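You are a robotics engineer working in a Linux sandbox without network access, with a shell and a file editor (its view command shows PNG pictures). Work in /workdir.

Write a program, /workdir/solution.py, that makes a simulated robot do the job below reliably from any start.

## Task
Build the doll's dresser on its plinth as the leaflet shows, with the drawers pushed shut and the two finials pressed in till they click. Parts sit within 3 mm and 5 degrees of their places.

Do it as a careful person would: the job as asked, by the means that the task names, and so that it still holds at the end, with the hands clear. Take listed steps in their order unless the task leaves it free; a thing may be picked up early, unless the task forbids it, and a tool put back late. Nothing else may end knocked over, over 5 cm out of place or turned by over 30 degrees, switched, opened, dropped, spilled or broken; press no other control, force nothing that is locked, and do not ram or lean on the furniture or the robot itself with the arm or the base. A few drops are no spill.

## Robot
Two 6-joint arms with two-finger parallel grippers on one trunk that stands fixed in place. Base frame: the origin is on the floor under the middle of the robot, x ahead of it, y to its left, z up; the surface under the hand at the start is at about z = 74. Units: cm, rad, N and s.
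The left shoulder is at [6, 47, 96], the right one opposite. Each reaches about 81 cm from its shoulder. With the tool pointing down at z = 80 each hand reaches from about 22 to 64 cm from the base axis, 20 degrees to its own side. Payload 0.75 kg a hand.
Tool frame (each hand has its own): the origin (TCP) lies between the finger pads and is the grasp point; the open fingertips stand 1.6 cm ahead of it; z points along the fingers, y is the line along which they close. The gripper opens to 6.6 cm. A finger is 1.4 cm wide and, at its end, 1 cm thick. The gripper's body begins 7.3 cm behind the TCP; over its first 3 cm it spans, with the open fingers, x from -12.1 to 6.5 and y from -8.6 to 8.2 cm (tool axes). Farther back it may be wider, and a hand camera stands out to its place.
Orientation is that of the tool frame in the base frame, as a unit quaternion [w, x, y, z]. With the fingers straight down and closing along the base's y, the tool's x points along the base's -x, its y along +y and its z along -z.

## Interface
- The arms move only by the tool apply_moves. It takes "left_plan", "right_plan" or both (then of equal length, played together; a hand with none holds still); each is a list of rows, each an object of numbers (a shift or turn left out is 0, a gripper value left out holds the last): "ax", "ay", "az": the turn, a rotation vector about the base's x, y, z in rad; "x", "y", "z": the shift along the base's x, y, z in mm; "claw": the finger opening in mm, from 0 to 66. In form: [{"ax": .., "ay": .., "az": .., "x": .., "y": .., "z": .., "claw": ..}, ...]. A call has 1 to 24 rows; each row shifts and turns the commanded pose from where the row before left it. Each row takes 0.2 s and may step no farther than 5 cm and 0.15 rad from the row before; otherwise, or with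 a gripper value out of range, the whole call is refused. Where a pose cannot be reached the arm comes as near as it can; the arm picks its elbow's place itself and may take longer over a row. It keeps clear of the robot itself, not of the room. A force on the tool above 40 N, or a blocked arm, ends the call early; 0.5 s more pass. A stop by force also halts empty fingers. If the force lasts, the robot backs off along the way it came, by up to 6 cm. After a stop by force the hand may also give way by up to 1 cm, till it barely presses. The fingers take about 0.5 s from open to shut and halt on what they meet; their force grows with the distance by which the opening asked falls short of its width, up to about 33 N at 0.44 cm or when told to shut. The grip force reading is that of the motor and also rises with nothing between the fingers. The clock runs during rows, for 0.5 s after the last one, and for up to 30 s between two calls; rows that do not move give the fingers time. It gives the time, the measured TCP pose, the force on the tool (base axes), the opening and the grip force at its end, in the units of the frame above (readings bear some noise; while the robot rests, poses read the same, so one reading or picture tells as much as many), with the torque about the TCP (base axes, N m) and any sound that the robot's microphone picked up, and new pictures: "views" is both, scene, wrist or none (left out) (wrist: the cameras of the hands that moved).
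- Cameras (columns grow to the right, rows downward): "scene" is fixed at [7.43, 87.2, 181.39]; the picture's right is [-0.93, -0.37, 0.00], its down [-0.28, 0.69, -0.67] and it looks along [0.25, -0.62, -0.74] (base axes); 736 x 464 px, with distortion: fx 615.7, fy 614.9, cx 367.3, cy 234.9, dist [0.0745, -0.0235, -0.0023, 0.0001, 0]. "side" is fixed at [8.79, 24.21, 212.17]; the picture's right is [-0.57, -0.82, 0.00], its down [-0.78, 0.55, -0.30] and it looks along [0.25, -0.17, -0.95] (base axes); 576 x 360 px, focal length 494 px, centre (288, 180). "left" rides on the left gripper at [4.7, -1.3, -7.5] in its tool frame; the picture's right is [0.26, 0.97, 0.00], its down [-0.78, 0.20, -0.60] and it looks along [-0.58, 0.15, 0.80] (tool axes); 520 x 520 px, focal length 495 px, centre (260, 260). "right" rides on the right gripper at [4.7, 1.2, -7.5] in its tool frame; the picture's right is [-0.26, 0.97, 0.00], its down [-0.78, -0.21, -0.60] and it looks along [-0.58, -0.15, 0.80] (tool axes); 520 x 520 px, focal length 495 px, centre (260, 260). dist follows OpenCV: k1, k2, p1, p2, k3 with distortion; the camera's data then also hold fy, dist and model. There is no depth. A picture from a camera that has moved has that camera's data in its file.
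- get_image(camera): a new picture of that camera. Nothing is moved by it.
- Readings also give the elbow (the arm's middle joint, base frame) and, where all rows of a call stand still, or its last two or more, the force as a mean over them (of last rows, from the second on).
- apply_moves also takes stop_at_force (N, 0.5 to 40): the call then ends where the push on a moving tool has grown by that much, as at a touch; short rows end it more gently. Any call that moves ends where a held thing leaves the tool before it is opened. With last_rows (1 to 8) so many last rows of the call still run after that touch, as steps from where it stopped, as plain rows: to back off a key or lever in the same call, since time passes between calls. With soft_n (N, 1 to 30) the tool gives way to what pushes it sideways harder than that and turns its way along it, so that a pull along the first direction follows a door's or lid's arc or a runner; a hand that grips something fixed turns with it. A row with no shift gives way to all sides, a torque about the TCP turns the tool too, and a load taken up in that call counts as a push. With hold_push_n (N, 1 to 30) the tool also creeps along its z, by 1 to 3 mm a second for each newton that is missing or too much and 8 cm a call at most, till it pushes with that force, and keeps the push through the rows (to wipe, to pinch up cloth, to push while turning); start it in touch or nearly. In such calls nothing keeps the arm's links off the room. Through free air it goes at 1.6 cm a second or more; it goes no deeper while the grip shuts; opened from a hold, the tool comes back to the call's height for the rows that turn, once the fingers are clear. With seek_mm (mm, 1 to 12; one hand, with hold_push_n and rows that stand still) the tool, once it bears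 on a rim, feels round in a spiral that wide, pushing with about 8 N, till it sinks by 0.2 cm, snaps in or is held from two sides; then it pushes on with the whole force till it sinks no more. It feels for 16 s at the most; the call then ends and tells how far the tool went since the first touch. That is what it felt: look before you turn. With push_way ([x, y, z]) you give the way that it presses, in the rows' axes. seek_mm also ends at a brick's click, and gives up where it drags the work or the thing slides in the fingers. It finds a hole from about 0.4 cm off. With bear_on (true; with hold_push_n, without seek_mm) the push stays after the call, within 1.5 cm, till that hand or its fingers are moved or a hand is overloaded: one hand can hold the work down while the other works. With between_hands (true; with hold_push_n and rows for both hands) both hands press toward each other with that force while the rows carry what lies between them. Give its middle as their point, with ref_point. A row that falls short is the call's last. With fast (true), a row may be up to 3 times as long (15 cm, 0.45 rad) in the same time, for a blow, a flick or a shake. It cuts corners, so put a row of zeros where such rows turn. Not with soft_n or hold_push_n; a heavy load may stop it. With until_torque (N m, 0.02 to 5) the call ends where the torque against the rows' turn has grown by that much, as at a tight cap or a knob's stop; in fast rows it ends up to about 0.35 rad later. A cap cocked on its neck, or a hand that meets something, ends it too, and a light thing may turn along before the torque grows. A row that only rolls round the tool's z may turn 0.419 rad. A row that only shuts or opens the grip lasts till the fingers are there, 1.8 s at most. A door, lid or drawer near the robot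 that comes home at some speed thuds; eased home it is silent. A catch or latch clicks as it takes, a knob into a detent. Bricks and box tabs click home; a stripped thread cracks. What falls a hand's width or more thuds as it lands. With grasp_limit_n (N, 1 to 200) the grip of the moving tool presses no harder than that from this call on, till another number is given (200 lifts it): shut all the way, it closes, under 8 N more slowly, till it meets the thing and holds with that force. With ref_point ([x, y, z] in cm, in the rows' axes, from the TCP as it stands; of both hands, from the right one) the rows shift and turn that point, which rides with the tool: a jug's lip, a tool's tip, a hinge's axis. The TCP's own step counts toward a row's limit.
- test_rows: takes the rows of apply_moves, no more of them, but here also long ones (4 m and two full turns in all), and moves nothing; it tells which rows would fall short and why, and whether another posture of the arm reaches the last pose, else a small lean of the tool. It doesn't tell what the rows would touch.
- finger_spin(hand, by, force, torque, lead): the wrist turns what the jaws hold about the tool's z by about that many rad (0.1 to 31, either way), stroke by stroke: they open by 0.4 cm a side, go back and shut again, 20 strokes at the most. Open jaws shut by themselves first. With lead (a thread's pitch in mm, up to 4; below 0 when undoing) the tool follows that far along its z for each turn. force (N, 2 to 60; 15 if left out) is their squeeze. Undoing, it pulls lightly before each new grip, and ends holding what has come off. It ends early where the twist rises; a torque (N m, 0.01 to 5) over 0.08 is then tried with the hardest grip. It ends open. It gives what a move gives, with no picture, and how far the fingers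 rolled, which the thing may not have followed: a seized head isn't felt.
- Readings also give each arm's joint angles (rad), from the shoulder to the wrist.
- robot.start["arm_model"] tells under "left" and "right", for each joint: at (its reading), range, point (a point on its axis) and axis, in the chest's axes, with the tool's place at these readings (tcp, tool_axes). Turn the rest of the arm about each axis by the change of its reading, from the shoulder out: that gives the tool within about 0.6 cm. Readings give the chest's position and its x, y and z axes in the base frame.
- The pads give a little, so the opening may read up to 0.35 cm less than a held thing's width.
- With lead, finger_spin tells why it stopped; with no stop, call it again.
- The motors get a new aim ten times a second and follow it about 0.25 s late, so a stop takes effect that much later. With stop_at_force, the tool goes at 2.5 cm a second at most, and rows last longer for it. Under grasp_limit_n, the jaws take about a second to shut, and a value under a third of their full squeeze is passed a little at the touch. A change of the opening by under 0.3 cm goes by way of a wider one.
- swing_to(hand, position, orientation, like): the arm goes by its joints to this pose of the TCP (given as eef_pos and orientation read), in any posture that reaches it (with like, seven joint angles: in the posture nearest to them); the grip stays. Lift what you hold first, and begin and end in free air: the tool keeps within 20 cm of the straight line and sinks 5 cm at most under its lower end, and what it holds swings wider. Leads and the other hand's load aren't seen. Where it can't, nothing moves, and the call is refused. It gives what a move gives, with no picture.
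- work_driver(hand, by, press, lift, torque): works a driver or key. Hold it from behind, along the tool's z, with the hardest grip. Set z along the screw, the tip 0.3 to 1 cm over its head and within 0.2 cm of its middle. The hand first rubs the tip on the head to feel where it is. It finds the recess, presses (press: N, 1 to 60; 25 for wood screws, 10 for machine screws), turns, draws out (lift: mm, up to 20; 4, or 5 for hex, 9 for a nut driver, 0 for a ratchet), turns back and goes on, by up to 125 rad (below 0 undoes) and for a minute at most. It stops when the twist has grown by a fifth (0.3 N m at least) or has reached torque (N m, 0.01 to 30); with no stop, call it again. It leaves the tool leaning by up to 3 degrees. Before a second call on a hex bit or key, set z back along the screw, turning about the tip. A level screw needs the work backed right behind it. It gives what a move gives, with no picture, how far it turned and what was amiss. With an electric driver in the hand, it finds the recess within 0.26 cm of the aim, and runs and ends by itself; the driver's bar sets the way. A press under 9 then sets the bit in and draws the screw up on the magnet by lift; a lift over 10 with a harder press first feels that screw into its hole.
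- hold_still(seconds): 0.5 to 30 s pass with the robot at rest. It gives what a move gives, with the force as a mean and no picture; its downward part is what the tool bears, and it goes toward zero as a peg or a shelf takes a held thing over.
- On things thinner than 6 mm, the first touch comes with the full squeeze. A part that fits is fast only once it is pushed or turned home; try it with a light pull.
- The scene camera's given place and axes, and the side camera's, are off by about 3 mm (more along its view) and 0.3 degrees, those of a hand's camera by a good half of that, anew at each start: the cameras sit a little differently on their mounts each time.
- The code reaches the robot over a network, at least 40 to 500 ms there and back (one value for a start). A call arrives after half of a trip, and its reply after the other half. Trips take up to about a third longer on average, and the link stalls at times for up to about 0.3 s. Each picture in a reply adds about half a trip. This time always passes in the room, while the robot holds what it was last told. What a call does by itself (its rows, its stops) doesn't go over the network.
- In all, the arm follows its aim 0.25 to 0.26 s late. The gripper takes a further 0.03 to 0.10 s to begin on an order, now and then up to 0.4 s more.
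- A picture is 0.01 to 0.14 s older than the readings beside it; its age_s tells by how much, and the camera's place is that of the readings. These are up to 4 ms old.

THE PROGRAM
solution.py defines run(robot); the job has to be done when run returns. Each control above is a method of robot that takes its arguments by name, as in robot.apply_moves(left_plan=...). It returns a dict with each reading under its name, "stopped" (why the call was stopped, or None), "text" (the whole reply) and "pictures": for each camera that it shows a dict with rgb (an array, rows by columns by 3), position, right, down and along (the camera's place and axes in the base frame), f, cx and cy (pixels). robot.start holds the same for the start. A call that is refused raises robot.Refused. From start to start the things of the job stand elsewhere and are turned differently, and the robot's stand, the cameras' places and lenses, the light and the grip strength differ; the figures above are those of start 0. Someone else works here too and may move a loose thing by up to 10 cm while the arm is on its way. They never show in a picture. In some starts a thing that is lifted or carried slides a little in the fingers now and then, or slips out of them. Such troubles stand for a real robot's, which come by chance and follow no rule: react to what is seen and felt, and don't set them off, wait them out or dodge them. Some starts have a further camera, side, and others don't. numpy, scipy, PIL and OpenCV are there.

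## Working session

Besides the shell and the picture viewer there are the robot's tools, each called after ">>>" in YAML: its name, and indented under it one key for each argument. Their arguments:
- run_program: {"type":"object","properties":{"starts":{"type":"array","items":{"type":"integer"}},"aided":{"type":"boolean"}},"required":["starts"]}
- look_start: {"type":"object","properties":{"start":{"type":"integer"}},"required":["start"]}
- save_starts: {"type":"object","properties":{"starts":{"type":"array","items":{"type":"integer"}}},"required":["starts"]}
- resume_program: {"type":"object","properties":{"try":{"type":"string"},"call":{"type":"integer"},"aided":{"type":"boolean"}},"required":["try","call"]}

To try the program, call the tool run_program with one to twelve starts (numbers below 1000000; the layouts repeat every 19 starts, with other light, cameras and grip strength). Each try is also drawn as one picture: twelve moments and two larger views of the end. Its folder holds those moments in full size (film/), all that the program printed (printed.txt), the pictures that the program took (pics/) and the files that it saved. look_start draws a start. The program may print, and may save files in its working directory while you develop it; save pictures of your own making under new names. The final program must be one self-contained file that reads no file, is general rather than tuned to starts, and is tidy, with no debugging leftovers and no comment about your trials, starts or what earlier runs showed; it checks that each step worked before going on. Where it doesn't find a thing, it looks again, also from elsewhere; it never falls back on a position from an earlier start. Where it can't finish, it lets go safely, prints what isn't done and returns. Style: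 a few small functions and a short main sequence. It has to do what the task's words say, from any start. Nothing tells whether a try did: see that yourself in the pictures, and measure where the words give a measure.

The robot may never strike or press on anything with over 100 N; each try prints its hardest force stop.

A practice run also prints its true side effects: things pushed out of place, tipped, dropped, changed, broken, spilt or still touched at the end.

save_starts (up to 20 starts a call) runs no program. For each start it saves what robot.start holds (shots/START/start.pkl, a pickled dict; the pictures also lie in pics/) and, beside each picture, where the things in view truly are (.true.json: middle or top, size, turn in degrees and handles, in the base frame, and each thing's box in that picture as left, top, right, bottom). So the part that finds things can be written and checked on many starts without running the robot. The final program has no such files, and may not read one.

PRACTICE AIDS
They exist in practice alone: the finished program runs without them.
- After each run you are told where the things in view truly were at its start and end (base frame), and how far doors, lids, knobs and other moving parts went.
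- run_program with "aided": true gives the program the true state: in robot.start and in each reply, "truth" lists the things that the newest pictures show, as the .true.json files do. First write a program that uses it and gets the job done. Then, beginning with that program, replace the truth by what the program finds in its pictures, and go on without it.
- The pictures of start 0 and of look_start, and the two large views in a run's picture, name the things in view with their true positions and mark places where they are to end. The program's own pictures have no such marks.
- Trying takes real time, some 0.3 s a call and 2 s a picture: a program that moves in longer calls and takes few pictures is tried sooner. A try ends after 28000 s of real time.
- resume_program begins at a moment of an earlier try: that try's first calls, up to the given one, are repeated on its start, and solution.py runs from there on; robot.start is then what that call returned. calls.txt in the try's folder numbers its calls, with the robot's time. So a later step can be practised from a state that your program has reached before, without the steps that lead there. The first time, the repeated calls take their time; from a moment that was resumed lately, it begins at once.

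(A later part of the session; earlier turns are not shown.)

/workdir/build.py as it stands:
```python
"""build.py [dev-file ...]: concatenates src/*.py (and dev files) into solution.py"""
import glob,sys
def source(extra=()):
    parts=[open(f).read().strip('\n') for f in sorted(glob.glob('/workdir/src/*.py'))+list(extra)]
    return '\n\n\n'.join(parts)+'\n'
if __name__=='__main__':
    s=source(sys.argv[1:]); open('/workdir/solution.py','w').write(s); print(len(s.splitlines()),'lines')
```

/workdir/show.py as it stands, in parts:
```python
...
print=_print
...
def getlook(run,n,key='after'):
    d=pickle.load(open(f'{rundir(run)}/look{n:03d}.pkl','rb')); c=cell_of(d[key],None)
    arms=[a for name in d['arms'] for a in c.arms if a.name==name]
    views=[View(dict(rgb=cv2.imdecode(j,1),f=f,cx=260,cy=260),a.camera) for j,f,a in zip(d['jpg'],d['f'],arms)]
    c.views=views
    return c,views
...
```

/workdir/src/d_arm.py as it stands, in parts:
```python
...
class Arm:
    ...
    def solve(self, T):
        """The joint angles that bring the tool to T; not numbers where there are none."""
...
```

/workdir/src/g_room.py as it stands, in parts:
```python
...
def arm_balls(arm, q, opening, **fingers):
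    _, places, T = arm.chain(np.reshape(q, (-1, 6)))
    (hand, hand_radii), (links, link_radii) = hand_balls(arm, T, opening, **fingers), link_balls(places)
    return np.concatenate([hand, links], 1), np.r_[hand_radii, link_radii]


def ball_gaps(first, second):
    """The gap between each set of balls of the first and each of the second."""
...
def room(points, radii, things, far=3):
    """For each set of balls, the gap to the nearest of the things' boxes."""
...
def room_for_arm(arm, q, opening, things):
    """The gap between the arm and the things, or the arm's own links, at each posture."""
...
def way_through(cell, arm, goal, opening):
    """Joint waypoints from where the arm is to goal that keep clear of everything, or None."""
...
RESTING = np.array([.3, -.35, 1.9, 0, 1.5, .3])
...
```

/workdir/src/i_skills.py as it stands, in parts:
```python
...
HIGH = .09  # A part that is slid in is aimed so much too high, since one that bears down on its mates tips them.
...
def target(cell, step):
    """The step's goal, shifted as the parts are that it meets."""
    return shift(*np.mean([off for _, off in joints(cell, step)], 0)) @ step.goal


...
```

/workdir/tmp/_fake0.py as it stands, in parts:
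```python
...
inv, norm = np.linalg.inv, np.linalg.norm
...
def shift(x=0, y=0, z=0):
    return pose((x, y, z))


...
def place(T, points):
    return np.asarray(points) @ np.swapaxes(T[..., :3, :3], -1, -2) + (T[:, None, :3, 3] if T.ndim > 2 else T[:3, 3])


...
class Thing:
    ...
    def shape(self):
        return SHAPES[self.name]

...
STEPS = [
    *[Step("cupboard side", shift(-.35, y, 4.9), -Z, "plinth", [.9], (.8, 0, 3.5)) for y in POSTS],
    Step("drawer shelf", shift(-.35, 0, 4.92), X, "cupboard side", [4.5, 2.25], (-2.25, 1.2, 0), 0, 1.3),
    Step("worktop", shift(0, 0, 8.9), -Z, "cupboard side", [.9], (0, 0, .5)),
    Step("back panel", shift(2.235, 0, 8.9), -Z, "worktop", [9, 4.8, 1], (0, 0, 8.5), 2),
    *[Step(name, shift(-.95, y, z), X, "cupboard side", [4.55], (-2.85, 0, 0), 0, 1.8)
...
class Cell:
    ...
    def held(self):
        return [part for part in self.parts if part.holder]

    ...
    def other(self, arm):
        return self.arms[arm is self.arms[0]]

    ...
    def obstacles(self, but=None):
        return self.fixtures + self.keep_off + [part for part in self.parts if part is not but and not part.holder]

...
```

```bash
cd /workdir && cat src/b_shapes.py; cat dev/log.py dev/few.py; cat fake.py
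```

```text
# ---------------------------------------------------------------- shapes

WOOD, WHITE, BROWN, GREEN, TEAL, RED, BLUE, GOLD, BLACK, PALE = np.array([
    (240, 205, 155), (250, 245, 230), (115, 75, 52), (72, 112, 80), (85, 150, 140),
    (175, 56, 48), (66, 100, 180), (235, 180, 30), (40, 38, 40), (215, 205, 200)], float)
POSTS = (-6.2, 0, 6.2)


def rectangle(x, y, half_x, half_y):
    return [(x + a * half_x, y + b * half_y) for a, b in ((-1, -1), (1, -1), (1, 1), (-1, 1))]


def circle(x, y, radius):
    return [(x + radius * np.cos(a), y + radius * np.sin(a)) for a in np.arange(12) * np.pi / 6]


def bevelled(corners):
    """An outline in which each corner given as (x, y, bevel) is cut off."""
    xy = np.array([c[:2] for c in corners], float)
    outline = []
    for corner, here, before, after in zip(corners, xy, np.roll(xy, 1, 0), np.roll(xy, -1, 0)):
        outline += [here + corner[2] * unit(p - here) for p in (before, after)] if len(corner) > 2 else [here]
    return outline


def ring(outline, z):
    return np.c_[np.array(outline, float), np.full(len(outline), z)]


def band(low, high, colour):
    """The faces between two rings. A face is (its rings, its colour)."""
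    return [([np.array([low[i - 1], low[i], high[i], high[i - 1]])], colour) for i in range(len(low))]


def board(corners, z0, z1, colour=WOOD, top=None, bottom=None, holes=()):
    """The faces of an outline raised from z0 to z1. A hole is (outline, upper bevel, lower bevel)."""
    outline = bevelled(corners)
    faces = band(ring(outline, z0), ring(outline, z1), colour)
    upper, lower = [ring(outline, z1)], [ring(outline, z0)[::-1]]
    for hole, above, below in holes:
        hole = np.array(hole)[::-1]
        rings = [ring(hole + wider * np.sign(hole - hole.mean(0)), z)
                 for wider, z in ((below, z0), (0, z0 + below), (0, z1 - above), (above, z1))]
        for low, high, shade in zip(rings, rings[1:], (.8, .55, .8)):
            faces += band(low, high, colour * shade) if high[0, 2] > low[0, 2] else []
        upper.append(rings[-1])
        lower.append(rings[0][::-1])
    return faces + [(upper, colour if top is None else top), (lower, colour if bottom is None else bottom)]


def turned_on_lathe(profile, colour):
    rings = [ring(circle(0, 0, radius), z) for z, radius in profile]
    faces = [face for low, high in zip(rings, rings[1:]) for face in band(low, high, colour)]
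    return faces + [([rings[0][::-1]], colour), ([rings[-1]], colour)]


def placed_faces(T, faces):
    return [([place(T, r) for r in rings], colour) for rings, colour in faces]


def box_faces(box, colour, top=None):
    x0, x1, y0, y1, z0, z1 = box
    return board([(x0, y0), (x1, y0), (x1, y1), (x0, y1)], z0, z1, colour, top)


def centred(x, y, half_x, half_y, z0, z1):
    return x - half_x, x + half_x, y - half_y, y + half_y, z0, z1


def skin(box, spacing):
    """Points all over the surface of a box (x0, x1, y0, y1, z0, z1)."""
    low, high = np.reshape(box, (3, 2)).T
    steps = [np.linspace(a, b, int(np.ceil((b - a) / spacing)) + 1) for a, b in zip(low, high)]
    points = np.array(list(itertools.product(*steps)))
    return points[(np.isclose(points, low) | np.isclose(points, high)).any(1)]


class Shape:
    """Flat coloured faces for the cameras, and boxes for the planner."""

    def __init__(self, faces, boxes=()):
        self.rings = [rings for rings, _ in faces]
        self.colours = np.array([colour for _, colour in faces])
        self.normals = unit(np.array([np.cross(r[0], np.roll(r[0], -1, 0)).sum(0) for r in self.rings]))
        self.anchors = np.array([r[0][0] for r in self.rings])
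        self.starts = np.vstack([r for rings in self.rings for r in rings])
        self.ends = np.vstack([np.roll(r, -1, 0) for rings in self.rings for r in rings])
        self.face_of = np.concatenate([np.full(len(r), i) for i, rings in enumerate(self.rings) for r in rings])
        self.low, self.high = self.starts.min(0), self.starts.max(0)
        self.boxes = np.reshape(boxes, (-1, 3, 2)).astype(float)

    def points(self):
        return np.vstack([skin(box, 1) for box in self.boxes])


def block_shape(colour, *boxes):
    return Shape([face for box in boxes for face in box_faces(box, colour)], boxes)


def notch(at, mouth, half=.33):
    return [(mouth, at + half, .15), (0, at + half), (0, at - half), (mouth, at - half, .15)]


def upright_shape(depth, height, foot, head, notches):
    """A side: half its depth and height, the spans of its two tenons, the heights of its notches."""
    tip = height + .9
    corners = [(-depth, -height), (foot[0], -height), (foot[0], -tip, .15), (foot[1], -tip, .15),
               (foot[1], -height), (depth, -height), (depth, height), (head[1], height), (head[1], tip, .15),
               (head[0], tip, .15), (head[0], height), (-depth, height)]
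    corners += [corner for at in notches for corner in notch(at, -depth, .345)]
    boxes = [centred(0, 0, depth, .3, -height, height), (*foot, -.3, .3, -tip, 0), (*head, -.3, .3, 0, tip)]
    return Shape(placed_faces(turn(X, 90), board(corners, -.3, .3)), boxes)


def shelf_shape(depth, notches):
    corners = [(-depth, -7.1), (depth, -7.1)] + [c for at in notches for c in notch(at, depth)[::-1]]
    return Shape(board(corners + [(depth, 7.1), (-depth, 7.1)], -.3, .3), [centred(0, 0, depth, 7.1, -.3, .3)])


def slab_shape(depth, length, height, top, holes):
    return Shape(board(rectangle(0, 0, depth, length), -height, height, top=top, holes=holes),
                 [centred(0, 0, depth, length, -height, height)])


def drawer_shape(colour):
    front, floor = centred(-1.4, 0, .2, 2.75, -1.53, 1.53), centred(.7, 0, 1.9, 2.45, -1.53, -1.23)
    outline = [(-1.2, -2.75), (2.9, -2.75, .2), (2.9, 2.75, .2), (-1.2, 2.75)]
    walls = board(outline + [(-1.2, 2.45), (2.6, 2.45), (2.6, -2.45), (-1.2, -2.45)], -1.53, 1.53)
    knob = turned_on_lathe([(-2.85, .45), (-2.8, .56), (-2.68, .64), (-2.3, .64), (-2.18, .5), (-2.18, .3), (-1.6, .3)], WOOD)
    boxes = [front, floor, (2.6, 2.9, -2.75, 2.75, -1.53, 1.53), centred(-2.25, 0, .65, .65, -.65, .65)]
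    boxes += [centred(.85, y, 2.05, .15, -1.53, 1.53) for y in (-2.6, 2.6)]
    return Shape(box_faces(front, colour) + walls + box_faces(floor, .7 * WOOD) + placed_faces(turn(Y, 90), knob),
                 boxes)


def panel_shape():
    corners = [(*corner, .15) for corner in rectangle(0, 0, 8.5, 5.5)]
    return Shape(placed_faces(turn(Y, 90), board(corners, -.25, .25, top=TEAL, bottom=TEAL)),
                 [centred(0, 0, .25, 5.5, -8.5, 8.5)])


def finial_shape():
    profile = [(-1.6, .28), (-.7, .28), (-.7, .7), (-.4, .7), (-.3, .45), (0, .7), (.9, .7), (1.3, .45), (1.6, .1)]
    return Shape(turned_on_lathe(profile, GOLD), [centred(0, 0, .65, .65, -.7, 1.5), centred(0, 0, .28, .28, -1.6, 0)])


def mat_shape():
    """The mat with the tray and the holders that are fixed to it."""
    mat = (-21, 9, -34, 34, -1.8, 0)
    holders = [centred(0, 0, 3.73, 7.92, 0, .78), centred(6.8, 25.5, .87, 6.13, 0, 2.18)]
    holders += [centred(-16.5, y, 1.95, .95, 0, 1.1) for y in (12.5, 17.2, 21.9)]
    holders += [centred(-16.6, y, 1.35, .95, 0, 1.1) for y in (27, 31.5)]
    holders += [centred(x, -30.8, 1, 1, 0, 1.1) for x in (.5, 4.45)]
    holders += [centred(x, y + side, depth, .4, 0, .8) for side in (-3.2, 3.2) for x, y, depth in (
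        (-17.5, -18.2, 1.2), (-11, -18.2, 1.85), (-3.5, -18.2, 2.25), (5.2, -18.2, 2.9), (.9, 21.5, 1.2))]
    return Shape(box_faces(mat, .7 * WOOD, GREEN) + [f for box in holders for f in box_faces(box, BROWN)],
                 [mat] + holders)


def finger_ring(z):
    """The corners of a finger's section at z in the tool's frame; y counts from where it touches a held thing."""
    x0, x1, y0, y1 = [np.interp(z, (-7.3, -4.8, -3.6, 1.64), column) for column in (
        (-2.3, -3, -2.05, -.16), (1.9, 2.6, 1.82, .835), (.55, .55, .52, 0), (2.9, 2.9, 2.68, .207))]
    return ring([(x0, y0), (x1, y0), (x1, y1), (x0, y1)], z)


def finger_shape(side, *heights):
    rings = [(finger_ring(z) * (1, side, 1))[::side] for z in heights]
    faces = [face for low, high in zip(rings, rings[1:]) for face in band(low, high, BLACK)]
    return Shape(faces + [([rings[-1]], BLACK)])


GROOVE = rectangle(2.235, 0, .28, 5.53)
SHAPES = {
    "mat": mat_shape(),
    "plinth": slab_shape(2.9, 7.1, .7, WOOD, [(rectangle(-.5, y, 1.32, .32), .11, 0) for y in POSTS]
                         + [(GROOVE, .11, 0)]),
    "cupboard side": upright_shape(2.25, 3.5, (-1.45, 1.15), (-1.75, -.35), [.025]),
    "drawer shelf": shelf_shape(2.25, POSTS),
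    "worktop": slab_shape(2.9, 7.3, .5, WHITE, [(rectangle(-1.4, y, .72, .32), 0, .11) for y in POSTS]
                          + [(rectangle(.8, y, .72, .32), .11, 0) for y in POSTS[::2]] + [(GROOVE, .11, 0)]),
    "back panel": panel_shape(),
    "red drawer": drawer_shape(RED),
    "blue drawer": drawer_shape(BLUE),
    "rack side": upright_shape(1.2, 4, (-.7, .7), (-.5, .5), [1.55, -1.25]),
    "plate shelf": shelf_shape(1.2, POSTS[::2]),
    "cornice": slab_shape(1.85, 7.3, .5, WHITE, [(rectangle(0, y, .52, .32), 0, .11) for y in POSTS[::2]]
                          + [(circle(0, y, .32), 0, 0) for y in (-4, 4)]),
    "finial": finial_shape(),
    "table": block_shape(PALE, (-24, 40, -55, 55, -8, -1.8)),
    "leaflet": block_shape(PALE, (0, 30, -37, 17, 0, 40)),
    "platform": block_shape(BLACK, (-30, 19, -65, 65, 60, 83.5)),
    "hand": block_shape(BLACK, (-3.1, 3, -7.8, 7.8, -9.8, -7.3), (-11.7, 2, -3, 3, -13.5, -9.1),
                        (-3.5, 3.5, -3.5, 3.5, -23, -13), (4.5, 6.1, -2.2, 2.2, -9, -7.7)),
    **{("fingertip", side): finger_shape(side, -1.5, 1.64) for side in (-1, 1)},
    **{("finger", side): finger_shape(side, -7.3, -4.8, -3.6, -1.5) for side in (-1, 1)},
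}

import pickle, time, traceback, zlib, base64
np.set_printoptions(linewidth=220, suppress=True, precision=2)
DEV = dict(calls=0, looks=0, t=0, moves=[], truth=[])


class Spy:
    def __init__(self, robot):
        self.r, self.start, self.Refused = robot, robot.start, robot.Refused

    def __getattr__(self, name):
        if name.startswith('__') or name == 'r': raise AttributeError(name)
        def call(**k):
            reply = getattr(self.r, name)(**k)
            DEV['calls'] += 1
            DEV['t'] = reply.get('t', DEV['t'])
            if reply.get('truth'): DEV['truth'] = reply['truth']
            if name != 'get_image':
                extra = [l for l in reply['text'].splitlines() if not l.startswith(('left', 'right', 'chest', 't:'))]
                if extra or reply['stopped']: say('   !!', name, reply['stopped'], extra, {k: v for k, v in reply.items() if 'force' in k or 'sound' in k} if reply['stopped'] else '')
            return reply
        return call


LOG = []


def say(*a):
    line = ' '.join(map(str, (f"[{DEV['calls']} {DEV['t']:.0f}s]", *a)))
    LOG.append(line)
    with open('log.txt', 'a') as f: f.write(line + '\n')


_print = print
def print(*a, **k):
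    say('PRINT', *a)
    DEV.setdefault('printed', []).append(' '.join(map(str, a)))


def fmt(v):
    v = np.asarray(v)
    return ' '.join(f'{x * 10:+.1f}' for x in v[:3]) + ('|' + ' '.join(f'{np.degrees(x):+.1f}' for x in v[3:]) if len(v) > 3 else '')


def state_of(cell):
    robot = cell.robot
    cell.robot = None
    for a in cell.arms: a.robot = None
    ids = {id(b): i for i, b in enumerate(cell.arms)}
    def thing(t): return {k: (ids[id(v)] if k == 'holder' and v is not None else v) for k, v in t.__dict__.items()}
    out = {k: ([thing(t) for t in v] if k in ('parts', 'fixtures', 'keep_off') else v) for k, v in cell.__dict__.items() if k not in ('arms', 'views')}
    out['arms'] = [{k: (thing(v) if k == 'camera' else v) for k, v in a.__dict__.items()} for a in cell.arms]
    out = pickle.dumps(out)
    cell.robot = robot
    for a in cell.arms: a.robot = robot
    return out


def cell_of(data, robot):
    d = pickle.loads(data)
    cell = Cell.__new__(Cell)
    arms = [Arm.__new__(Arm) for _ in range(2)]
    def thing(k):
        t = Thing(k['name'], k['pose']); t.__dict__.update(k)
        if t.holder is not None: t.holder = arms[t.holder]
        for D in (ON_MAT, IN_PLACE, IN_HOLDER, LET_GO, GRIPPED, ASKEW):
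            if t.doubt is not None and np.array_equal(D, t.doubt): t.doubt = D
        return t
    for a, k in zip(arms, d['arms']):
        a.__dict__.update(k); a.camera = thing(k['camera']); a.robot = robot
    cell.__dict__.update({k: ([thing(t) for t in v] if k in ('parts', 'fixtures', 'keep_off') else v) for k, v in d.items()})
    cell.arms, cell.robot, cell.setbacks, cell.views = arms, robot, d.get('setbacks', 0), []
    return cell


def true_pose(cell, part):
    names = {'worktop': 'dresser worktop', 'red drawer': 'red doll drawer', 'blue drawer': 'blue doll drawer'}
    c = [t for t in DEV['truth'] if t['name'] == names.get(part.name, part.name)]
    if not c: return ''
    kit = cell.arms[0].kit[:3, 3]
    o = np.array([54 + 5 * round((kit[0] - 54) / 5), 7.5 + 5 * round((kit[1] - 7.5) / 5), 76.5])
    t = min(c, key=lambda t: norm(np.array(t['centre']) - o - part.where[:3, 3]))
    return f" true-est {fmt(np.array(t['centre']) - o - part.where[:3, 3])} yaw {t['yaw'] + 90:.0f} tilt {t['tilt']}"


_look, _photo, _send, _follow = Cell.look, Cell.photo, Arm.send, Arm.follow


def look(cell, *arms):
    before, tools, poses = state_of(cell), [a.where for a in arms], {id(p): p.pose for p in cell.parts}
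    t0 = time.process_time()
    _look(cell, *arms)
    views = cell.views
    DEV['looks'] += 1
    pickle.dump(dict(truth=DEV['truth'], calls=DEV['calls'], before=before, after=state_of(cell), arms=[a.name for a in arms], f=[v.f for v in views],
                     jpg=[cv2.imencode('.jpg', v.rgb, [cv2.IMWRITE_JPEG_QUALITY, 95, cv2.IMWRITE_JPEG_SAMPLING_FACTOR, cv2.IMWRITE_JPEG_SAMPLING_FACTOR_444])[1] for v in views]), open(f"look{DEV['looks']:03d}.pkl", 'wb'))
    everything = cell.parts + cell.fixtures
    say(f" look{DEV['looks']}", *[f'{a.name[0]} {fmt(step_to(T, a.where))}' for a, T in zip(arms, tools)],
        f"all {sum(p.edges_found for p in everything):.0f}/{sum(p.edges_in_view for p in everything):.0f}",
        *[f'MISSED {p.name} {p.edges_found:.0f}/{p.edges_in_view:.0f}' for p in cell.parts if p.missed])
    p = DEV.get('part')
    if p in cell.parts:
        step = DEV.get('step')
        togo = f" togo {still_to_go(cell, p, step):.2f} off {fmt(step_to(target(cell, step), p.where))}" if step and mates(cell, step) and norm(p.where[:3, 3] - step.goal[:3, 3]) < step.gates[0] + 2 else f" at {p.where[:3, 3]} {np.degrees(step_to(np.eye(4), p.where)[3:]).round(1)}"
        say(f"     {p.name} {p.edges_found:.0f}/{p.edges_in_view:.0f}{togo} changed {fmt(step_to(poses[id(p)], p.pose))}" + true_pose(cell, p))
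        for m in cell.parts:
            if m.goal is not None and norm(m.from_home() * (1, 1, 1, 6, 6, 6)) > .17: say(f"        mate {m.name} {m.goal[:3, 3]} {m.edges_found:.0f}/{m.edges_in_view:.0f} off {fmt(m.from_home())}" + true_pose(cell, m))
    DEV['moves'].append(('look', [(a.name, a.reading, a.error, a.doubt) for a in arms]))


def follow(arm, path, force=None, opening=None, **k):
    start, trim = arm.angles, arm.trim
    reply = _follow(arm, path, force, opening, **k)
    DEV['moves'].append(('move', arm.name, start, np.array(path), arm.order, arm.reading, arm.error, force, trim, DEV.get('phase'), reply[arm.name + '_ft_force']))
    if DEV.get('loud', 1) and DEV.get('phase') != 'travel':
        say(f"       {arm.name[0]} move {fmt(step_to(arm.tool(start), arm.tool(path[-1]))[:3])} miss {fmt(step_to(arm.tool(path[-1]), arm.where))} F {reply[arm.name + '_ft_force']} open {arm.opening}/{reply[arm.name + '_grip_force']}", '' if force is None or not force.any() else f'push {norm(force)}')
    return reply


Cell.look, Arm.follow = look, follow


def traced(name, show=lambda *a, **k: ''):
    inner = globals()[name]
    def outer(*a, **k):
        phase, DEV['phase'] = DEV.get('phase'), name
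        for x in a:
            if isinstance(x, Thing): DEV['part'] = x
        if show: say(name, show(*a, **k))
        try:
            return inner(*a, **k)
        except Mishap as e:
            say('   MISHAP in', name, e)
            raise
        finally:
            DEV['phase'] = phase
    globals()[name] = outer


def leg_text(leg):
    return f"{leg.arm.name} w{leg.width} at {place(leg.tool, PAD).round(1)} z{leg.tool[:3, 2].round(2)} cam{leg.tool[:3, 0].round(1)}"


traced('travel', None)
traced('take', lambda c, p, l, *_: f'{p.name} at {p.where[:3, 3]} {leg_text(l)}')
traced('fit_in', lambda c, p, s: f'{p.name} to {s.goal[:3, 3]}')
traced('hand_over')
traced('lay_down', lambda c, p, b: f'{b.pose[:3, 3]} {b.pose[:3, :3].round(1).tolist()}')
traced('let_go')
traced('look_down_on', lambda c, x, y: f'{x} {y}')
traced('press', lambda c, p, s, f: f'{p.name} {f}')
traced('seat')
traced('recover')
traced('inspect')
traced('view_dresser')
traced('stand_clear')
_advance, _refind, _search = advance, refind, Cell.search


def advance(cell):
    step = cell.open_steps[0]
    index = [s is step for s in STEPS].index(True)
    if index != DEV.get('index'):
        pickle.dump(dict(state=state_of(cell), calls=DEV['calls'], index=index), open(f'state{index:02d}.pkl', 'wb'))
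        say(f'=== STEP {index} {step.name}')
    DEV['step'], DEV['index'] = step, index
    try:
        return _advance(cell)
    finally:
        pickle.dump(DEV['moves'], open('moves.pkl', 'wb'))


def refind(cell, part, guesses):
    before = part.pose, part.edges_found, part.edges_in_view
    seen = _refind(cell, part, guesses)
    if part.pose is not before[0]: say(f'     REFOUND {part.name} {before[1]:.0f}/{before[2]:.0f} -> {part.edges_found:.0f}/{part.edges_in_view:.0f} by {fmt(step_to(before[0], part.pose))}' + true_pose(cell, part))
    return seen


def search(cell, view):
    lost, old = cell.lost, list(cell.parts)
    _search(cell, view)
    if lost: say('     search', lost, '->', [f'{p.name} {p.where[:3, 3]} {np.degrees(step_to(np.eye(4), p.where)[3:]).round()}{true_pose(cell, p)}' for p in cell.parts if p not in old])


Cell.search = search
_run = run


def run(robot):
    t0 = time.time()
    try:
        globals().get('dev_run', _run)(Spy(robot))
    except Exception:
        print(traceback.format_exc()[-900:])
    pickle.dump(DEV['moves'], open('moves.pkl', 'wb'))
    say('real', round(time.time() - t0), 'cpu', round(time.process_time()))
    _print(LOG[-1], 'step', DEV.get('index'), '|', ' | '.join(DEV.get('printed', []))[-500:])
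ATTEMPTS = 4
"""fake.py START [drop=K] [first=I]: runs the logged build on a purely kinematic stand-in (catches exceptions)"""
import os,sys,shutil; os.environ['OMP_NUM_THREADS']='1'; os.environ['OPENBLAS_NUM_THREADS']='1'
sys.path.insert(0,'/workdir')
import build as _b
from tools import load,truth
ARGS=dict(a.split('=') for a in sys.argv[2:]); S=int(sys.argv[1])
START,TRUTH=load(S),truth(S)
src=_b.source(['/workdir/dev/log.py']); f=f'/workdir/tmp/_fake{S}.py'; open(f,'w').write(src)
out=f'/workdir/runs/fake{S}_start{S}'; shutil.rmtree(out,ignore_errors=True); os.makedirs(out); os.chdir(out)
exec(compile(src,f,'exec'))
cv2.setNumThreads(1); FRICTION*=0; SAG_BY_LEVER*=0; STIFFNESS*=30
OFF={0:(0,0),8:(0,0),11:(0,0),1:(-5,0),3:(0,5),15:(0,5),17:(0,5),4:(-5,10),6:(5,10),7:(0,-5),16:(0,-5),18:(5,0)}
o=OFF.get(S%19,(-5,-5)); O=np.array([54+o[0],7.5+o[1],76.5])
class Sim:
    class Refused(Exception): pass
    def __init__(s):
        s.start=START; s.kit=shift(*O); s.w=Cell(s,s.kit); s.t=0; s.grips=0; s.moves=0
        for t in TRUTH:
            if 'doll' in t['name']: s.w.parts.append(Thing(t['name'].replace('doll ',''),shift(*(np.array(t['centre'])-O+(0,0,.03)))@turn(Z,t['yaw']+90),ON_MAT))
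        s.cmd={a.name:a.where for a in s.w.arms}; s.also={}
    def reply(s,extra=''):
        r=dict(t=s.t,stopped=None,text='t: 0'+extra)
        for a in s.w.arms:
            r.update({a.name+'_joint angles':np.insert(a.reading,2,0).round(3),a.name+'_eef_pos':place(s.kit,a.where[:3,3]).round(2),a.name+'_opening':round(a.opening,2),a.name+'_ft_force':[0,0,0],a.name+'_grip_force':0})
        return r
    def put(s,a):
        q=a.solve(s.cmd[a.name])
        if not np.isfinite(q).all():
            old=JOINT_STOPS.copy(); JOINT_STOPS[:]+=[[-.2],[.2]]; q=a.solve(s.cmd[a.name]); JOINT_STOPS[:]=old
        a.reading=q+1.0*a.sag(q); a.where=a.tool(a.reading)
    def near(s,p):
        for step in STEPS:
            d=step_to(p.where,step.goal)[:3]
            if step.name==p.name and norm(np.cross(d,step.way))<.6 and -9<d@step.way<step.gates[0]: return step,d@step.way
        return None,0
    def fall(s,p,wild=False):
        step,d=s.near(p); T=p.where
        if step and not wild: p.expect(shift(-d*step.way[0])@step.goal,ON_MAT); return
        rests=list(resting_poses(p.shape,1)); R=max(rests,key=lambda R:np.trace(R[:3,:3].T@T[:3,:3]))
        p.expect(shift(*T[:2,3],0)@R,ON_MAT)
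    def swing_to(s,hand,position,orientation,like):
        s.cmd[hand]=inv(s.kit)@pose(position,Rotation.from_quat(np.roll(orientation,-1)).as_matrix()); s.put(s.arm(hand)); return s.reply()
    def arm(s,n): return s.w.arms[n=='right']
    def apply_moves(s,**k):
        (key,rows),=k.items(); a=s.arm(key[:-5]); extra=''; assert 1<=len(rows)<=24
        for r in rows:
            st=np.array([r.get(c,0) for c in ('x','y','z','ax','ay','az')])/(10,10,10,1,1,1); assert norm(st[:3])<=5 and norm(st[3:])<=.15
            s.cmd[a.name]=moved(s.cmd[a.name],st); s.put(a); s.t+=.2; p=s.w.load(a)
            if p:
                step,d=s.near(p)
                if step and d<0:
                    if d<-.03 and p.name=='finial': extra='\nsound: a click'
                    a.reading=a.solve(shift(*step.way*d)@a.where); a.where=a.tool(a.reading)
            if 'claw' in r:
                c=r['claw']/10; assert 0<=c<=6.6
                if c>a.opening+.05:
                    s.also.pop(a.name,None)
                    if p and s.also: b=s.w.other(a); p.expect(inv(b.where)@p.where,GRIPPED,b); s.also={}
                    elif p: s.fall(p)
                    a.opening=c
                elif not p and a.name not in s.also:
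                    was,a.opening=a.opening,c
                    for p in s.w.parts[1:] if c==0 and was>.3 else ():
                        if room(place(a.where,[PAD])[None],0,[p])[0]<.15 or 'drawer' in p.name and norm(place(a.where,PAD)-p.where[:3,3])<2:
                            L=place(inv(a.where)@p.where,p.shape.points); L=L[(abs(L[:,0]-.33)<1)&(abs(L[:,2]-1.2)<1)]
                            a.opening=np.ptp(L[:,1])-.1; s.grips+=1; s.moves=0
                            if p.holder: s.also[a.name]=1
                            else: p.expect(inv(a.where)@p.where,GRIPPED,a)
            if a.opening==0:
                for p in s.w.parts:
                    step,d=s.near(p)
                    if step and not p.holder:
                        gap=place(p.where,step.spot)-place(a.where,(.33,0,1.7))
                        if norm(np.cross(gap,step.way))<.5 and -.5<gap@step.way<0: p.expect(shift(*step.way*min(d,-gap@step.way))@p.where,ON_MAT)
        s.moves+=1; s.t+=.7
        if str(s.grips) in ARGS.get('drop','').split(',') and s.moves==3 and s.w.load(a): say('FAKE DROP',s.w.load(a).name,s.w.load(a).where[:3,3]); p=s.w.load(a); p.expect(shift(*dice.uniform((-14,-8),(-9,8)),0)@pose(axes=p.where[:3,:3]),ON_MAT); s.fall(p,True); a.opening=0
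        return s.reply(extra)
    def get_image(s,camera):
        if camera in('scene','side'): return dict(pictures=START['pictures'])
        a=s.arm(camera); pic=dict(rgb=np.zeros((1040,1040,3),np.uint8),f=990,cx=520,cy=520)
        d=draw(View(pic,a.camera),s.w.scenery()); rgb=cv2.resize(np.nan_to_num(d.colours,nan=170).astype(np.uint8)[d.face],(520,520),interpolation=cv2.INTER_AREA)
        return dict(pictures={camera:dict(rgb=rgb,f=495,cx=260,cy=260)},t=s.t)
if 'steps' in ARGS: STEPS[:]=[STEPS[int(k)] for k in ARGS['steps'].split(',')]
run(Sim())
```

```bash
cd /workdir && cat lib.py show.py; grep -v ' move ' runs/fake0_start0/log.txt | grep -n -E 'STEP|MISHAP|PRINT|REFOUND|press|seat' | cut -c1-170 | tail -90
```

```text
import build as _b
open('/workdir/tmp/_lib.py','w').write(_b.source())
exec(compile(_b.source(),'/workdir/tmp/_lib.py','exec'))
from tools import load,truth,save,sheet,hcat,up
import pickle,time,sys
np.set_printoptions(linewidth=200,suppress=True,precision=2)
OFF={0:(0,0),8:(0,0),11:(0,0),1:(-5,0),3:(0,5),15:(0,5),17:(0,5),4:(-5,10),6:(5,10),7:(0,-5),16:(0,-5),18:(5,0)}
def origin(s):
    o=OFF.get(s%19,(-5,-5)); return np.array([54+o[0],7.5+o[1],76.5])
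class Fake:
    class Refused(Exception): pass
    def __init__(s,start): s.start=start
def overlay(view,things,k=2,rot=True):
    e=visible_edges(view,things); t,w=match(view,things,e,3); at=view.project(edge_points(things,e))
    im=cv2.resize(view.rgb,None,fx=k,fy=k,interpolation=cv2.INTER_CUBIC)
    for u,o,w in zip(at,norm(t-at,axis=1),w):
        cv2.circle(im,tuple(np.round(((u+.5)*k-.5)*8).astype(int).tolist()),8 if k>1 else 5,(0,255,255) if o<1 and w>.05 else (255,0,255),-1,cv2.LINE_AA,3)
    h=cv2.resize(draw(view,things).hidden.astype(np.uint8),None,fx=k,fy=k,interpolation=cv2.INTER_NEAREST)
    cv2.drawContours(im,cv2.findContours(h,cv2.RETR_LIST,cv2.CHAIN_APPROX_NONE)[0],-1,(255,128,0),1)
    return np.rot90(im,2) if rot else im
"""show.py RUN n1 n2 ... : overlays of looks (after fit); -b before; -r raw"""
from lib import *
import glob
exec(open('/workdir/dev/log.py').read().split('_look, _photo')[0])
print=_print
def rundir(r): return sorted(glob.glob(f'/workdir/runs/{r}*'))[0]
def getlook(run,n,key='after'):
    d=pickle.load(open(f'{rundir(run)}/look{n:03d}.pkl','rb')); c=cell_of(d[key],None)
    arms=[a for name in d['arms'] for a in c.arms if a.name==name]
    views=[View(dict(rgb=cv2.imdecode(j,1),f=f,cx=260,cy=260),a.camera) for j,f,a in zip(d['jpg'],d['f'],arms)]
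    c.views=views
    return c,views
def getstate(run,i): return cell_of(pickle.load(open(f'{rundir(run)}/state{i:02d}.pkl','rb'))['state'],None)
if __name__=='__main__':
    a=sys.argv[2:]; ns=[int(x) for x in a if x[0]!='-']; ims=[];lab=[]; k=2 if '-2' in a else 1
    for n in ns:
        c,views=getlook(sys.argv[1],n,'before' if '-b' in a else 'after')
        for v in views:
            ims.append(np.rot90(up(v.rgb,k),2) if '-r' in a else overlay(v,c.scenery(),k)); lab.append(f'{n}{v.camera.holder.name[0]}')
    sheet('a',ims,min(len(ims),3 if k==1 else 2),lab)
1:[1 0s] === STEP 0 cupboard side
19:[29 47s] seat 
22:[31 47s] === STEP 1 cupboard side
34:[51 79s] seat 
37:[53 79s] === STEP 2 cupboard side
49:[73 109s] seat 
52:[75 109s] === STEP 3 drawer shelf
73:[118 196s] seat 
76:[120 196s] press drawer shelf 0.0
81:[130 217s] === STEP 4 worktop
93:[152 258s] seat 
96:[154 258s] === STEP 5 back panel
112:[186 314s] seat 
115:[188 314s] === STEP 6 red drawer
117:[188 314s]    MISHAP in travel no free way for the left arm
118:[188 314s]    MISHAP in take no free way for the left arm
119:[188 314s] PRINT Trying again: no free way for the left arm.
132:[214 367s] seat 
135:[216 367s] press red drawer 0.0
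140:[226 390s]      REFOUND red drawer 2/2 -> 69/101 by -6.6 +0.6 +1.0|-0.1 +1.0 -0.3
141:[226 390s] press red drawer 0.4
146:[235 400s]      REFOUND red drawer 0/0 -> 52/75 by -4.1 +0.3 +0.6|-0.0 +0.4 -0.1
147:[235 400s] press red drawer 0.8
152:[244 410s]      REFOUND red drawer 0/0 -> 41/65 by -7.2 +0.8 +1.1|-0.1 +0.7 -0.1
153:[244 410s] press red drawer 1.2000000000000002
158:[253 419s]      REFOUND red drawer 1/1 -> 44/69 by -3.4 +0.3 +0.6|-0.1 +0.4 -0.1
159:[253 419s] press red drawer 1.6
162:[260 429s]    MISHAP in seat the red drawer does not go home
163:[260 429s] PRINT Trying again: the red drawer does not go home.
165:[263 440s] seat 
171:[269 449s]      REFOUND red drawer 13/14 -> 82/85 by -0.0 -0.1 -0.1|+0.0 -0.1 +0.2
172:[269 449s] === STEP 7 red drawer
184:[291 492s] seat 
187:[293 492s] press red drawer 0.0
192:[303 512s]      REFOUND red drawer 0/0 -> 37/43 by -7.6 +0.6 +1.1|+0.0 +0.7 -0.1
193:[303 512s] press red drawer 0.4
198:[313 528s]      REFOUND red drawer 8/9 -> 53/57 by -0.6 -0.0 -0.1|-0.2 -0.0 +0.2
199:[313 528s] === STEP 8 blue drawer
211:[337 584s] seat 
214:[339 584s] press blue drawer 0.0
219:[348 597s] === STEP 9 blue drawer
238:[385 679s] seat 
241:[387 679s] press blue drawer 0.0
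246:[397 696s] === STEP 10 rack side
258:[419 735s] seat 
261:[421 735s] === STEP 11 rack side
273:[442 776s] seat 
276:[444 776s] === STEP 12 plate shelf
296:[483 851s] seat 
299:[485 851s] === STEP 13 plate shelf
310:[509 920s]    MISHAP in travel no free way for the right arm
311:[511 927s]    MISHAP in travel no free way for the right arm
312:[511 927s]    MISHAP in fit_in no free way for the right arm
313:[511 927s] PRINT Trying again: no free way for the right arm.
318:[514 931s]    MISHAP in travel no free way for the right arm
319:[515 934s]    MISHAP in travel no free way for the right arm
320:[515 934s]    MISHAP in fit_in no free way for the right arm
321:[515 934s] PRINT Trying again: no free way for the right arm.
326:[519 939s]    MISHAP in travel no free way for the right arm
327:[520 943s]    MISHAP in travel no free way for the right arm
328:[520 943s]    MISHAP in fit_in no free way for the right arm
329:[520 943s] PRINT Trying again: no free way for the right arm.
334:[524 948s]    MISHAP in travel no free way for the right arm
335:[525 952s]    MISHAP in travel no free way for the right arm
336:[525 952s]    MISHAP in fit_in no free way for the right arm
337:[525 952s] PRINT Trying again: no free way for the right arm.
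342:[529 957s]    MISHAP in travel no free way for the right arm
343:[530 961s]    MISHAP in travel no free way for the right arm
344:[530 961s]    MISHAP in fit_in no free way for the right arm
345:[530 961s] PRINT Trying again: no free way for the right arm.
350:[534 966s]    MISHAP in travel no free way for the right arm
351:[535 970s]    MISHAP in travel no free way for the right arm
352:[535 970s]    MISHAP in fit_in no free way for the right arm
353:[535 970s] PRINT Trying again: no free way for the right arm.
358:[539 975s]    MISHAP in travel no free way for the right arm
359:[540 979s]    MISHAP in travel no free way for the right arm
360:[540 979s]    MISHAP in fit_in no free way for the right arm
361:[540 979s] PRINT Trying again: no free way for the right arm.
366:[544 984s]    MISHAP in travel no free way for the right arm
367:[545 988s]    MISHAP in travel no free way for the right arm
368:[545 988s]    MISHAP in fit_in no free way for the right arm
369:[545 988s] PRINT Trying again: no free way for the right arm.
374:[551 998s] PRINT Not done: plate shelf, cornice, finial, finial.
```

```bash
cd /workdir && grep -v ' move ' runs/fake0_start0/log.txt | sed -n '299,322p' | cut -c1-220; grep -v ' move ' runs/fake0_start0/log.txt | sed -n '112,160p' | cut -c1-220
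```

```text
[485 851s] === STEP 13 plate shelf
[485 851s] take plate shelf at [ 0.9 21.5  1.1] left w2.4 at [0. 5. 0.] z[ 0.   -0.41 -0.91] cam[ 0.  -0.9  0.4]
[490 871s]  look99 l -0.2 +0.1 -0.6|+0.1 -0.0 +0.0 all 204/204
[490 871s]      plate shelf 117/118 at [ 0.91 21.51  1.1 ] [ 0.2  0.1 -0.1] changed +0.1 +0.1 +0.0|+0.2 +0.1 -0.1
[494 880s] hand_over 
[499 899s]  look100 l +0.2 -0.5 -0.5|+0.0 -0.1 +0.0 all 261/261
[499 899s]      plate shelf 107/107 at [-14.19  -6.    10.98] [-15.2   8.8  82.2] changed +0.1 -0.1 -0.1|+0.2 +0.1 -0.1
[499 899s] take plate shelf at [-14.19  -6.    10.98] right w0.6 at [-0.6  0.   0. ] z[0.87 0.5  0.  ] cam[-0.5  0.9  0. ]
[502 904s]  look101 l -0.0 +0.0 +0.3|+0.1 -0.0 -0.0 r +0.1 +0.1 +0.3|-0.1 +0.1 -0.1 all 1007/1035
[502 904s]      plate shelf 203/204 at [-14.19  -6.    11.01] [-15.1   8.7  82.2] changed +0.0 -0.0 -0.0|+0.1 -0.0 +0.0
[508 916s] fit_in plate shelf to [ 0.8   0.   14.95]
[509 920s]    MISHAP in travel no free way for the right arm
[511 927s]    MISHAP in travel no free way for the right arm
[511 927s]    MISHAP in fit_in no free way for the right arm
[511 927s] PRINT Trying again: no free way for the right arm.
[511 927s] recover 
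[513 927s]  look102 l -0.6 -0.7 -0.2|-0.2 -0.0 -0.2 r +0.1 -0.0 -0.1|-0.0 -0.1 +0.0 all 456/463
[513 927s]      plate shelf 44/44 at [-14.19  -6.    11.01] [-15.3   8.8  82.2] changed -0.0 +0.1 +0.0|+0.2 +0.1 +0.1
[513 927s] fit_in plate shelf to [ 0.8   0.   14.95]
[514 931s]    MISHAP in travel no free way for the right arm
[515 934s]    MISHAP in travel no free way for the right arm
[515 934s]    MISHAP in fit_in no free way for the right arm
[515 934s] PRINT Trying again: no free way for the right arm.
[515 934s] recover 
[186 314s] seat 
[188 314s]  look39 l +0.1 -0.0 +0.0|+0.0 +0.0 +0.0 r -0.0 +0.0 -0.0|-0.0 -0.0 +0.0 all 1420/1441
[188 314s]      back panel 276/276 togo 0.00 off +0.0 -0.0 +0.0|-0.0 -0.1 -0.0 changed +0.1 +0.0 +0.1|-0.1 -0.1 -0.0
[188 314s] === STEP 6 red drawer
[188 314s] take red drawer at [-9.5   4.18  1.53] left w5.5 at [-1.2  0.   0.5] z[ 0.31  0.   -0.95] cam[1.  0.  0.3]
[188 314s]    MISHAP in travel no free way for the left arm
[188 314s]    MISHAP in take no free way for the left arm
[188 314s] PRINT Trying again: no free way for the left arm.
[188 314s] recover 
[191 320s] take red drawer at [-7.7  21.49  1.53] left w5.5 at [-1.2  0.   0.5] z[ 0.67  0.   -0.74] cam[0.7 0.  0.7]
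[195 335s]  look40 l +0.8 +0.3 +0.4|-0.1 -0.3 +0.1 all 299/301
[195 335s]      red drawer 221/222 at [-7.72 21.5   1.53] [-0.3  0.1 27. ] changed -0.2 +0.1 +0.0|-0.2 +0.3 +0.0
[199 345s] fit_in red drawer to [-0.95 -3.1   2.93]
[204 355s]  look41 l +0.2 -0.1 -0.2|-0.1 +0.1 +0.0 r +0.0 -0.0 -0.5|-0.1 -0.1 +0.0 all 1077/1099
[204 355s]      red drawer 409/416 togo 5.73 off -57.3 -0.1 +0.5|+0.0 +0.1 +0.0 changed -0.1 +0.0 +0.0|+0.1 +0.0 +0.0
[208 359s]  look42 l -0.1 -0.1 -0.1|+0.1 +0.0 -0.0 r -0.0 +0.1 +0.1|-0.0 +0.0 -0.0 all 1058/1077
[208 359s]      red drawer 361/364 togo 4.12 off -41.1 -0.1 +0.9|+0.1 +0.1 +0.0 changed -0.0 +0.0 +0.0|-0.0 -0.0 -0.0
[211 361s]  look43 l -0.0 -0.0 +0.2|+0.1 +0.0 -0.0 r +0.0 +0.0 -0.0|+0.0 -0.0 -0.0 all 1026/1046
[211 361s]      red drawer 276/278 togo 1.82 off -18.1 +0.1 +1.1|+0.1 +0.0 +0.1 changed -0.0 -0.0 -0.0|+0.1 -0.0 +0.0
[211 361s] let_go 
[214 367s] seat 
[216 367s]  look44 l +0.1 -0.0 -0.0|-0.0 -0.1 -0.0 r +0.0 +0.0 -0.0|+0.0 +0.0 -0.0 all 1201/1226
[216 367s]      red drawer 292/296 togo 1.81 off -18.1 -0.0 -0.0|-0.1 +0.2 +0.0 changed +0.1 -0.1 -1.1|-0.1 +0.2 -0.0
[216 367s] press red drawer 0.0
[221 382s]  look45 l +0.1 +0.1 +0.2|-0.1 +0.1 +0.0 r -0.1 +0.1 -0.1|+0.0 -0.0 +0.1 all 1111/1129
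[221 382s]      red drawer 148/148 togo 1.82 off -18.1 -0.0 -0.0|+0.1 +0.2 +0.1 changed +0.0 -0.0 -0.1|+0.1 -0.1 +0.1
[226 390s]  look46 l -0.1 +0.0 +0.1|-0.0 -0.0 -0.0 r +0.1 -0.0 -0.1|+0.0 +0.0 +0.0 all 999/1033
[226 390s]      red drawer 2/2 togo 0.04 off -0.3 -0.1 -0.1|+0.0 -0.0 +0.0 changed -0.2 -0.0 -0.0|+0.0 -0.0 +0.0
[226 390s]      REFOUND red drawer 2/2 -> 69/101 by -6.6 +0.6 +1.0|-0.1 +1.0 -0.3
[226 390s] press red drawer 0.4
[230 393s]  look47 l +0.0 -0.1 -0.1|+0.0 -0.0 -0.1 r -0.0 -0.1 +0.2|-0.0 +0.0 -0.0 all 991/1028
[230 393s]      red drawer 34/58 togo 0.68 off -6.6 +0.6 +1.0|-0.0 +1.0 -0.3 changed +0.3 +0.1 +0.0|+0.1 -0.0 -0.0
[235 400s]  look48 l +0.2 -0.1 -0.2|-0.0 -0.0 +0.0 r +0.0 +0.0 +0.0|-0.0 +0.0 -0.0 all 997/1019
[235 400s]      red drawer 0/0 togo 0.01 off -0.0 -0.0 -0.0|+0.0 +0.0 +0.0 changed +0.0 +0.0 +0.0|+0.0 +0.0 +0.0
[235 400s]      REFOUND red drawer 0/0 -> 52/75 by -4.1 +0.3 +0.6|-0.0 +0.4 -0.1
[235 400s] press red drawer 0.8
[239 403s]  look49 l -0.1 +0.1 -0.0|-0.0 +0.0 +0.0 r +0.1 -0.0 -0.0|+0.0 +0.0 -0.0 all 1020/1036
[239 403s]      red drawer 32/32 togo 0.43 off -4.2 +0.4 +0.5|-0.1 +0.4 -0.1 changed -0.1 -0.0 -0.0|-0.1 -0.0 +0.0
[244 410s]  look50 l -0.1 +0.1 +0.1|-0.0 +0.1 -0.0 r -0.0 -0.0 -0.0|+0.0 +0.0 -0.0 all 967/998
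[244 410s]      red drawer 0/0 togo 0.00 off -0.0 +0.0 +0.0|+0.0 +0.0 +0.0 changed +0.0 +0.0 +0.0|+0.0 +0.0 +0.0
[244 410s]      REFOUND red drawer 0/0 -> 41/65 by -7.2 +0.8 +1.1|-0.1 +0.7 -0.1
[244 410s] press red drawer 1.2000000000000002
[248 413s]  look51 l +0.0 +0.0 +0.0|+0.0 -0.0 -0.0 r -0.1 +0.0 -0.1|-0.0 +0.0 +0.0 all 981/1027
[248 413s]      red drawer 46/79 togo 0.74 off -7.4 +0.8 +1.2|-0.0 +0.7 -0.2 changed -0.2 -0.0 +0.1|+0.1 +0.0 -0.0
[253 419s]  look52 l +0.0 -0.0 +0.0|-0.0 -0.0 +0.0 r +0.0 +0.0 -0.0|-0.0 +0.0 -0.0 all 970/994
[253 419s]      red drawer 1/1 togo 0.03 off -0.3 -0.0 -0.0|+0.0 -0.0 +0.0 changed -0.3 -0.0 -0.0|+0.0 -0.0 +0.0
[253 419s]      REFOUND red drawer 1/1 -> 44/69 by -3.4 +0.3 +0.6|-0.1 +0.4 -0.1
[253 419s] press red drawer 1.6
[257 422s]  look53 l -0.1 +0.1 +0.0|-0.0 +0.0 +0.0 r -0.0 +0.2 -0.0|+0.0 -0.1 +0.0 all 1007/1029
```

```bash
cd /workdir && python3 show.py fake0 45 46 48 && cat > tmp/t30.py <<'E'
import sys; sys.path.insert(0,'/workdir')
from show import *
c,v=getlook('fake0',102)
part=c.held[0]; arm=part.holder; step=STEPS[13]
def tool(before): return shift(*HIGH*step.way[0]*Z-step.way*before)@target(c,step)@inv(part.pose)
goal=arm.solve(tool(step.gates[0]+1.2))
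print(arm.angles,goal)
things=c.obstacles()
for q in (arm.angles,goal):
    print(room_for_arm(arm,q[None],arm.opening,things), room(place(arm.tool(q[None])@part.pose,part.shape.points),0,things))
    o=c.other(arm); print(ball_gaps(arm_balls(arm,q,arm.opening),arm_balls(o,o.angles,o.opening)))
o.reading=RESTING; o.where=o.tool(o.angles)
for i in range(5):
    t=time.time(); print(way_through(c,arm,goal,None),time.time()-t)
E
python3 tmp/t30.py
```

```text
[ 0.61  0.87  1.32  1.46  1.25 -0.52] [ 1.03  0.91  1.33 -2.41  0.81 -2.13]
[3.] [3.]
[[37.72]]
[3.] [1.2]
[[29.44]]
None 2.1000640392303467
None 1.9670677185058594
None 2.044862747192383
None 2.0857245922088623
None 2.013468027114868
```

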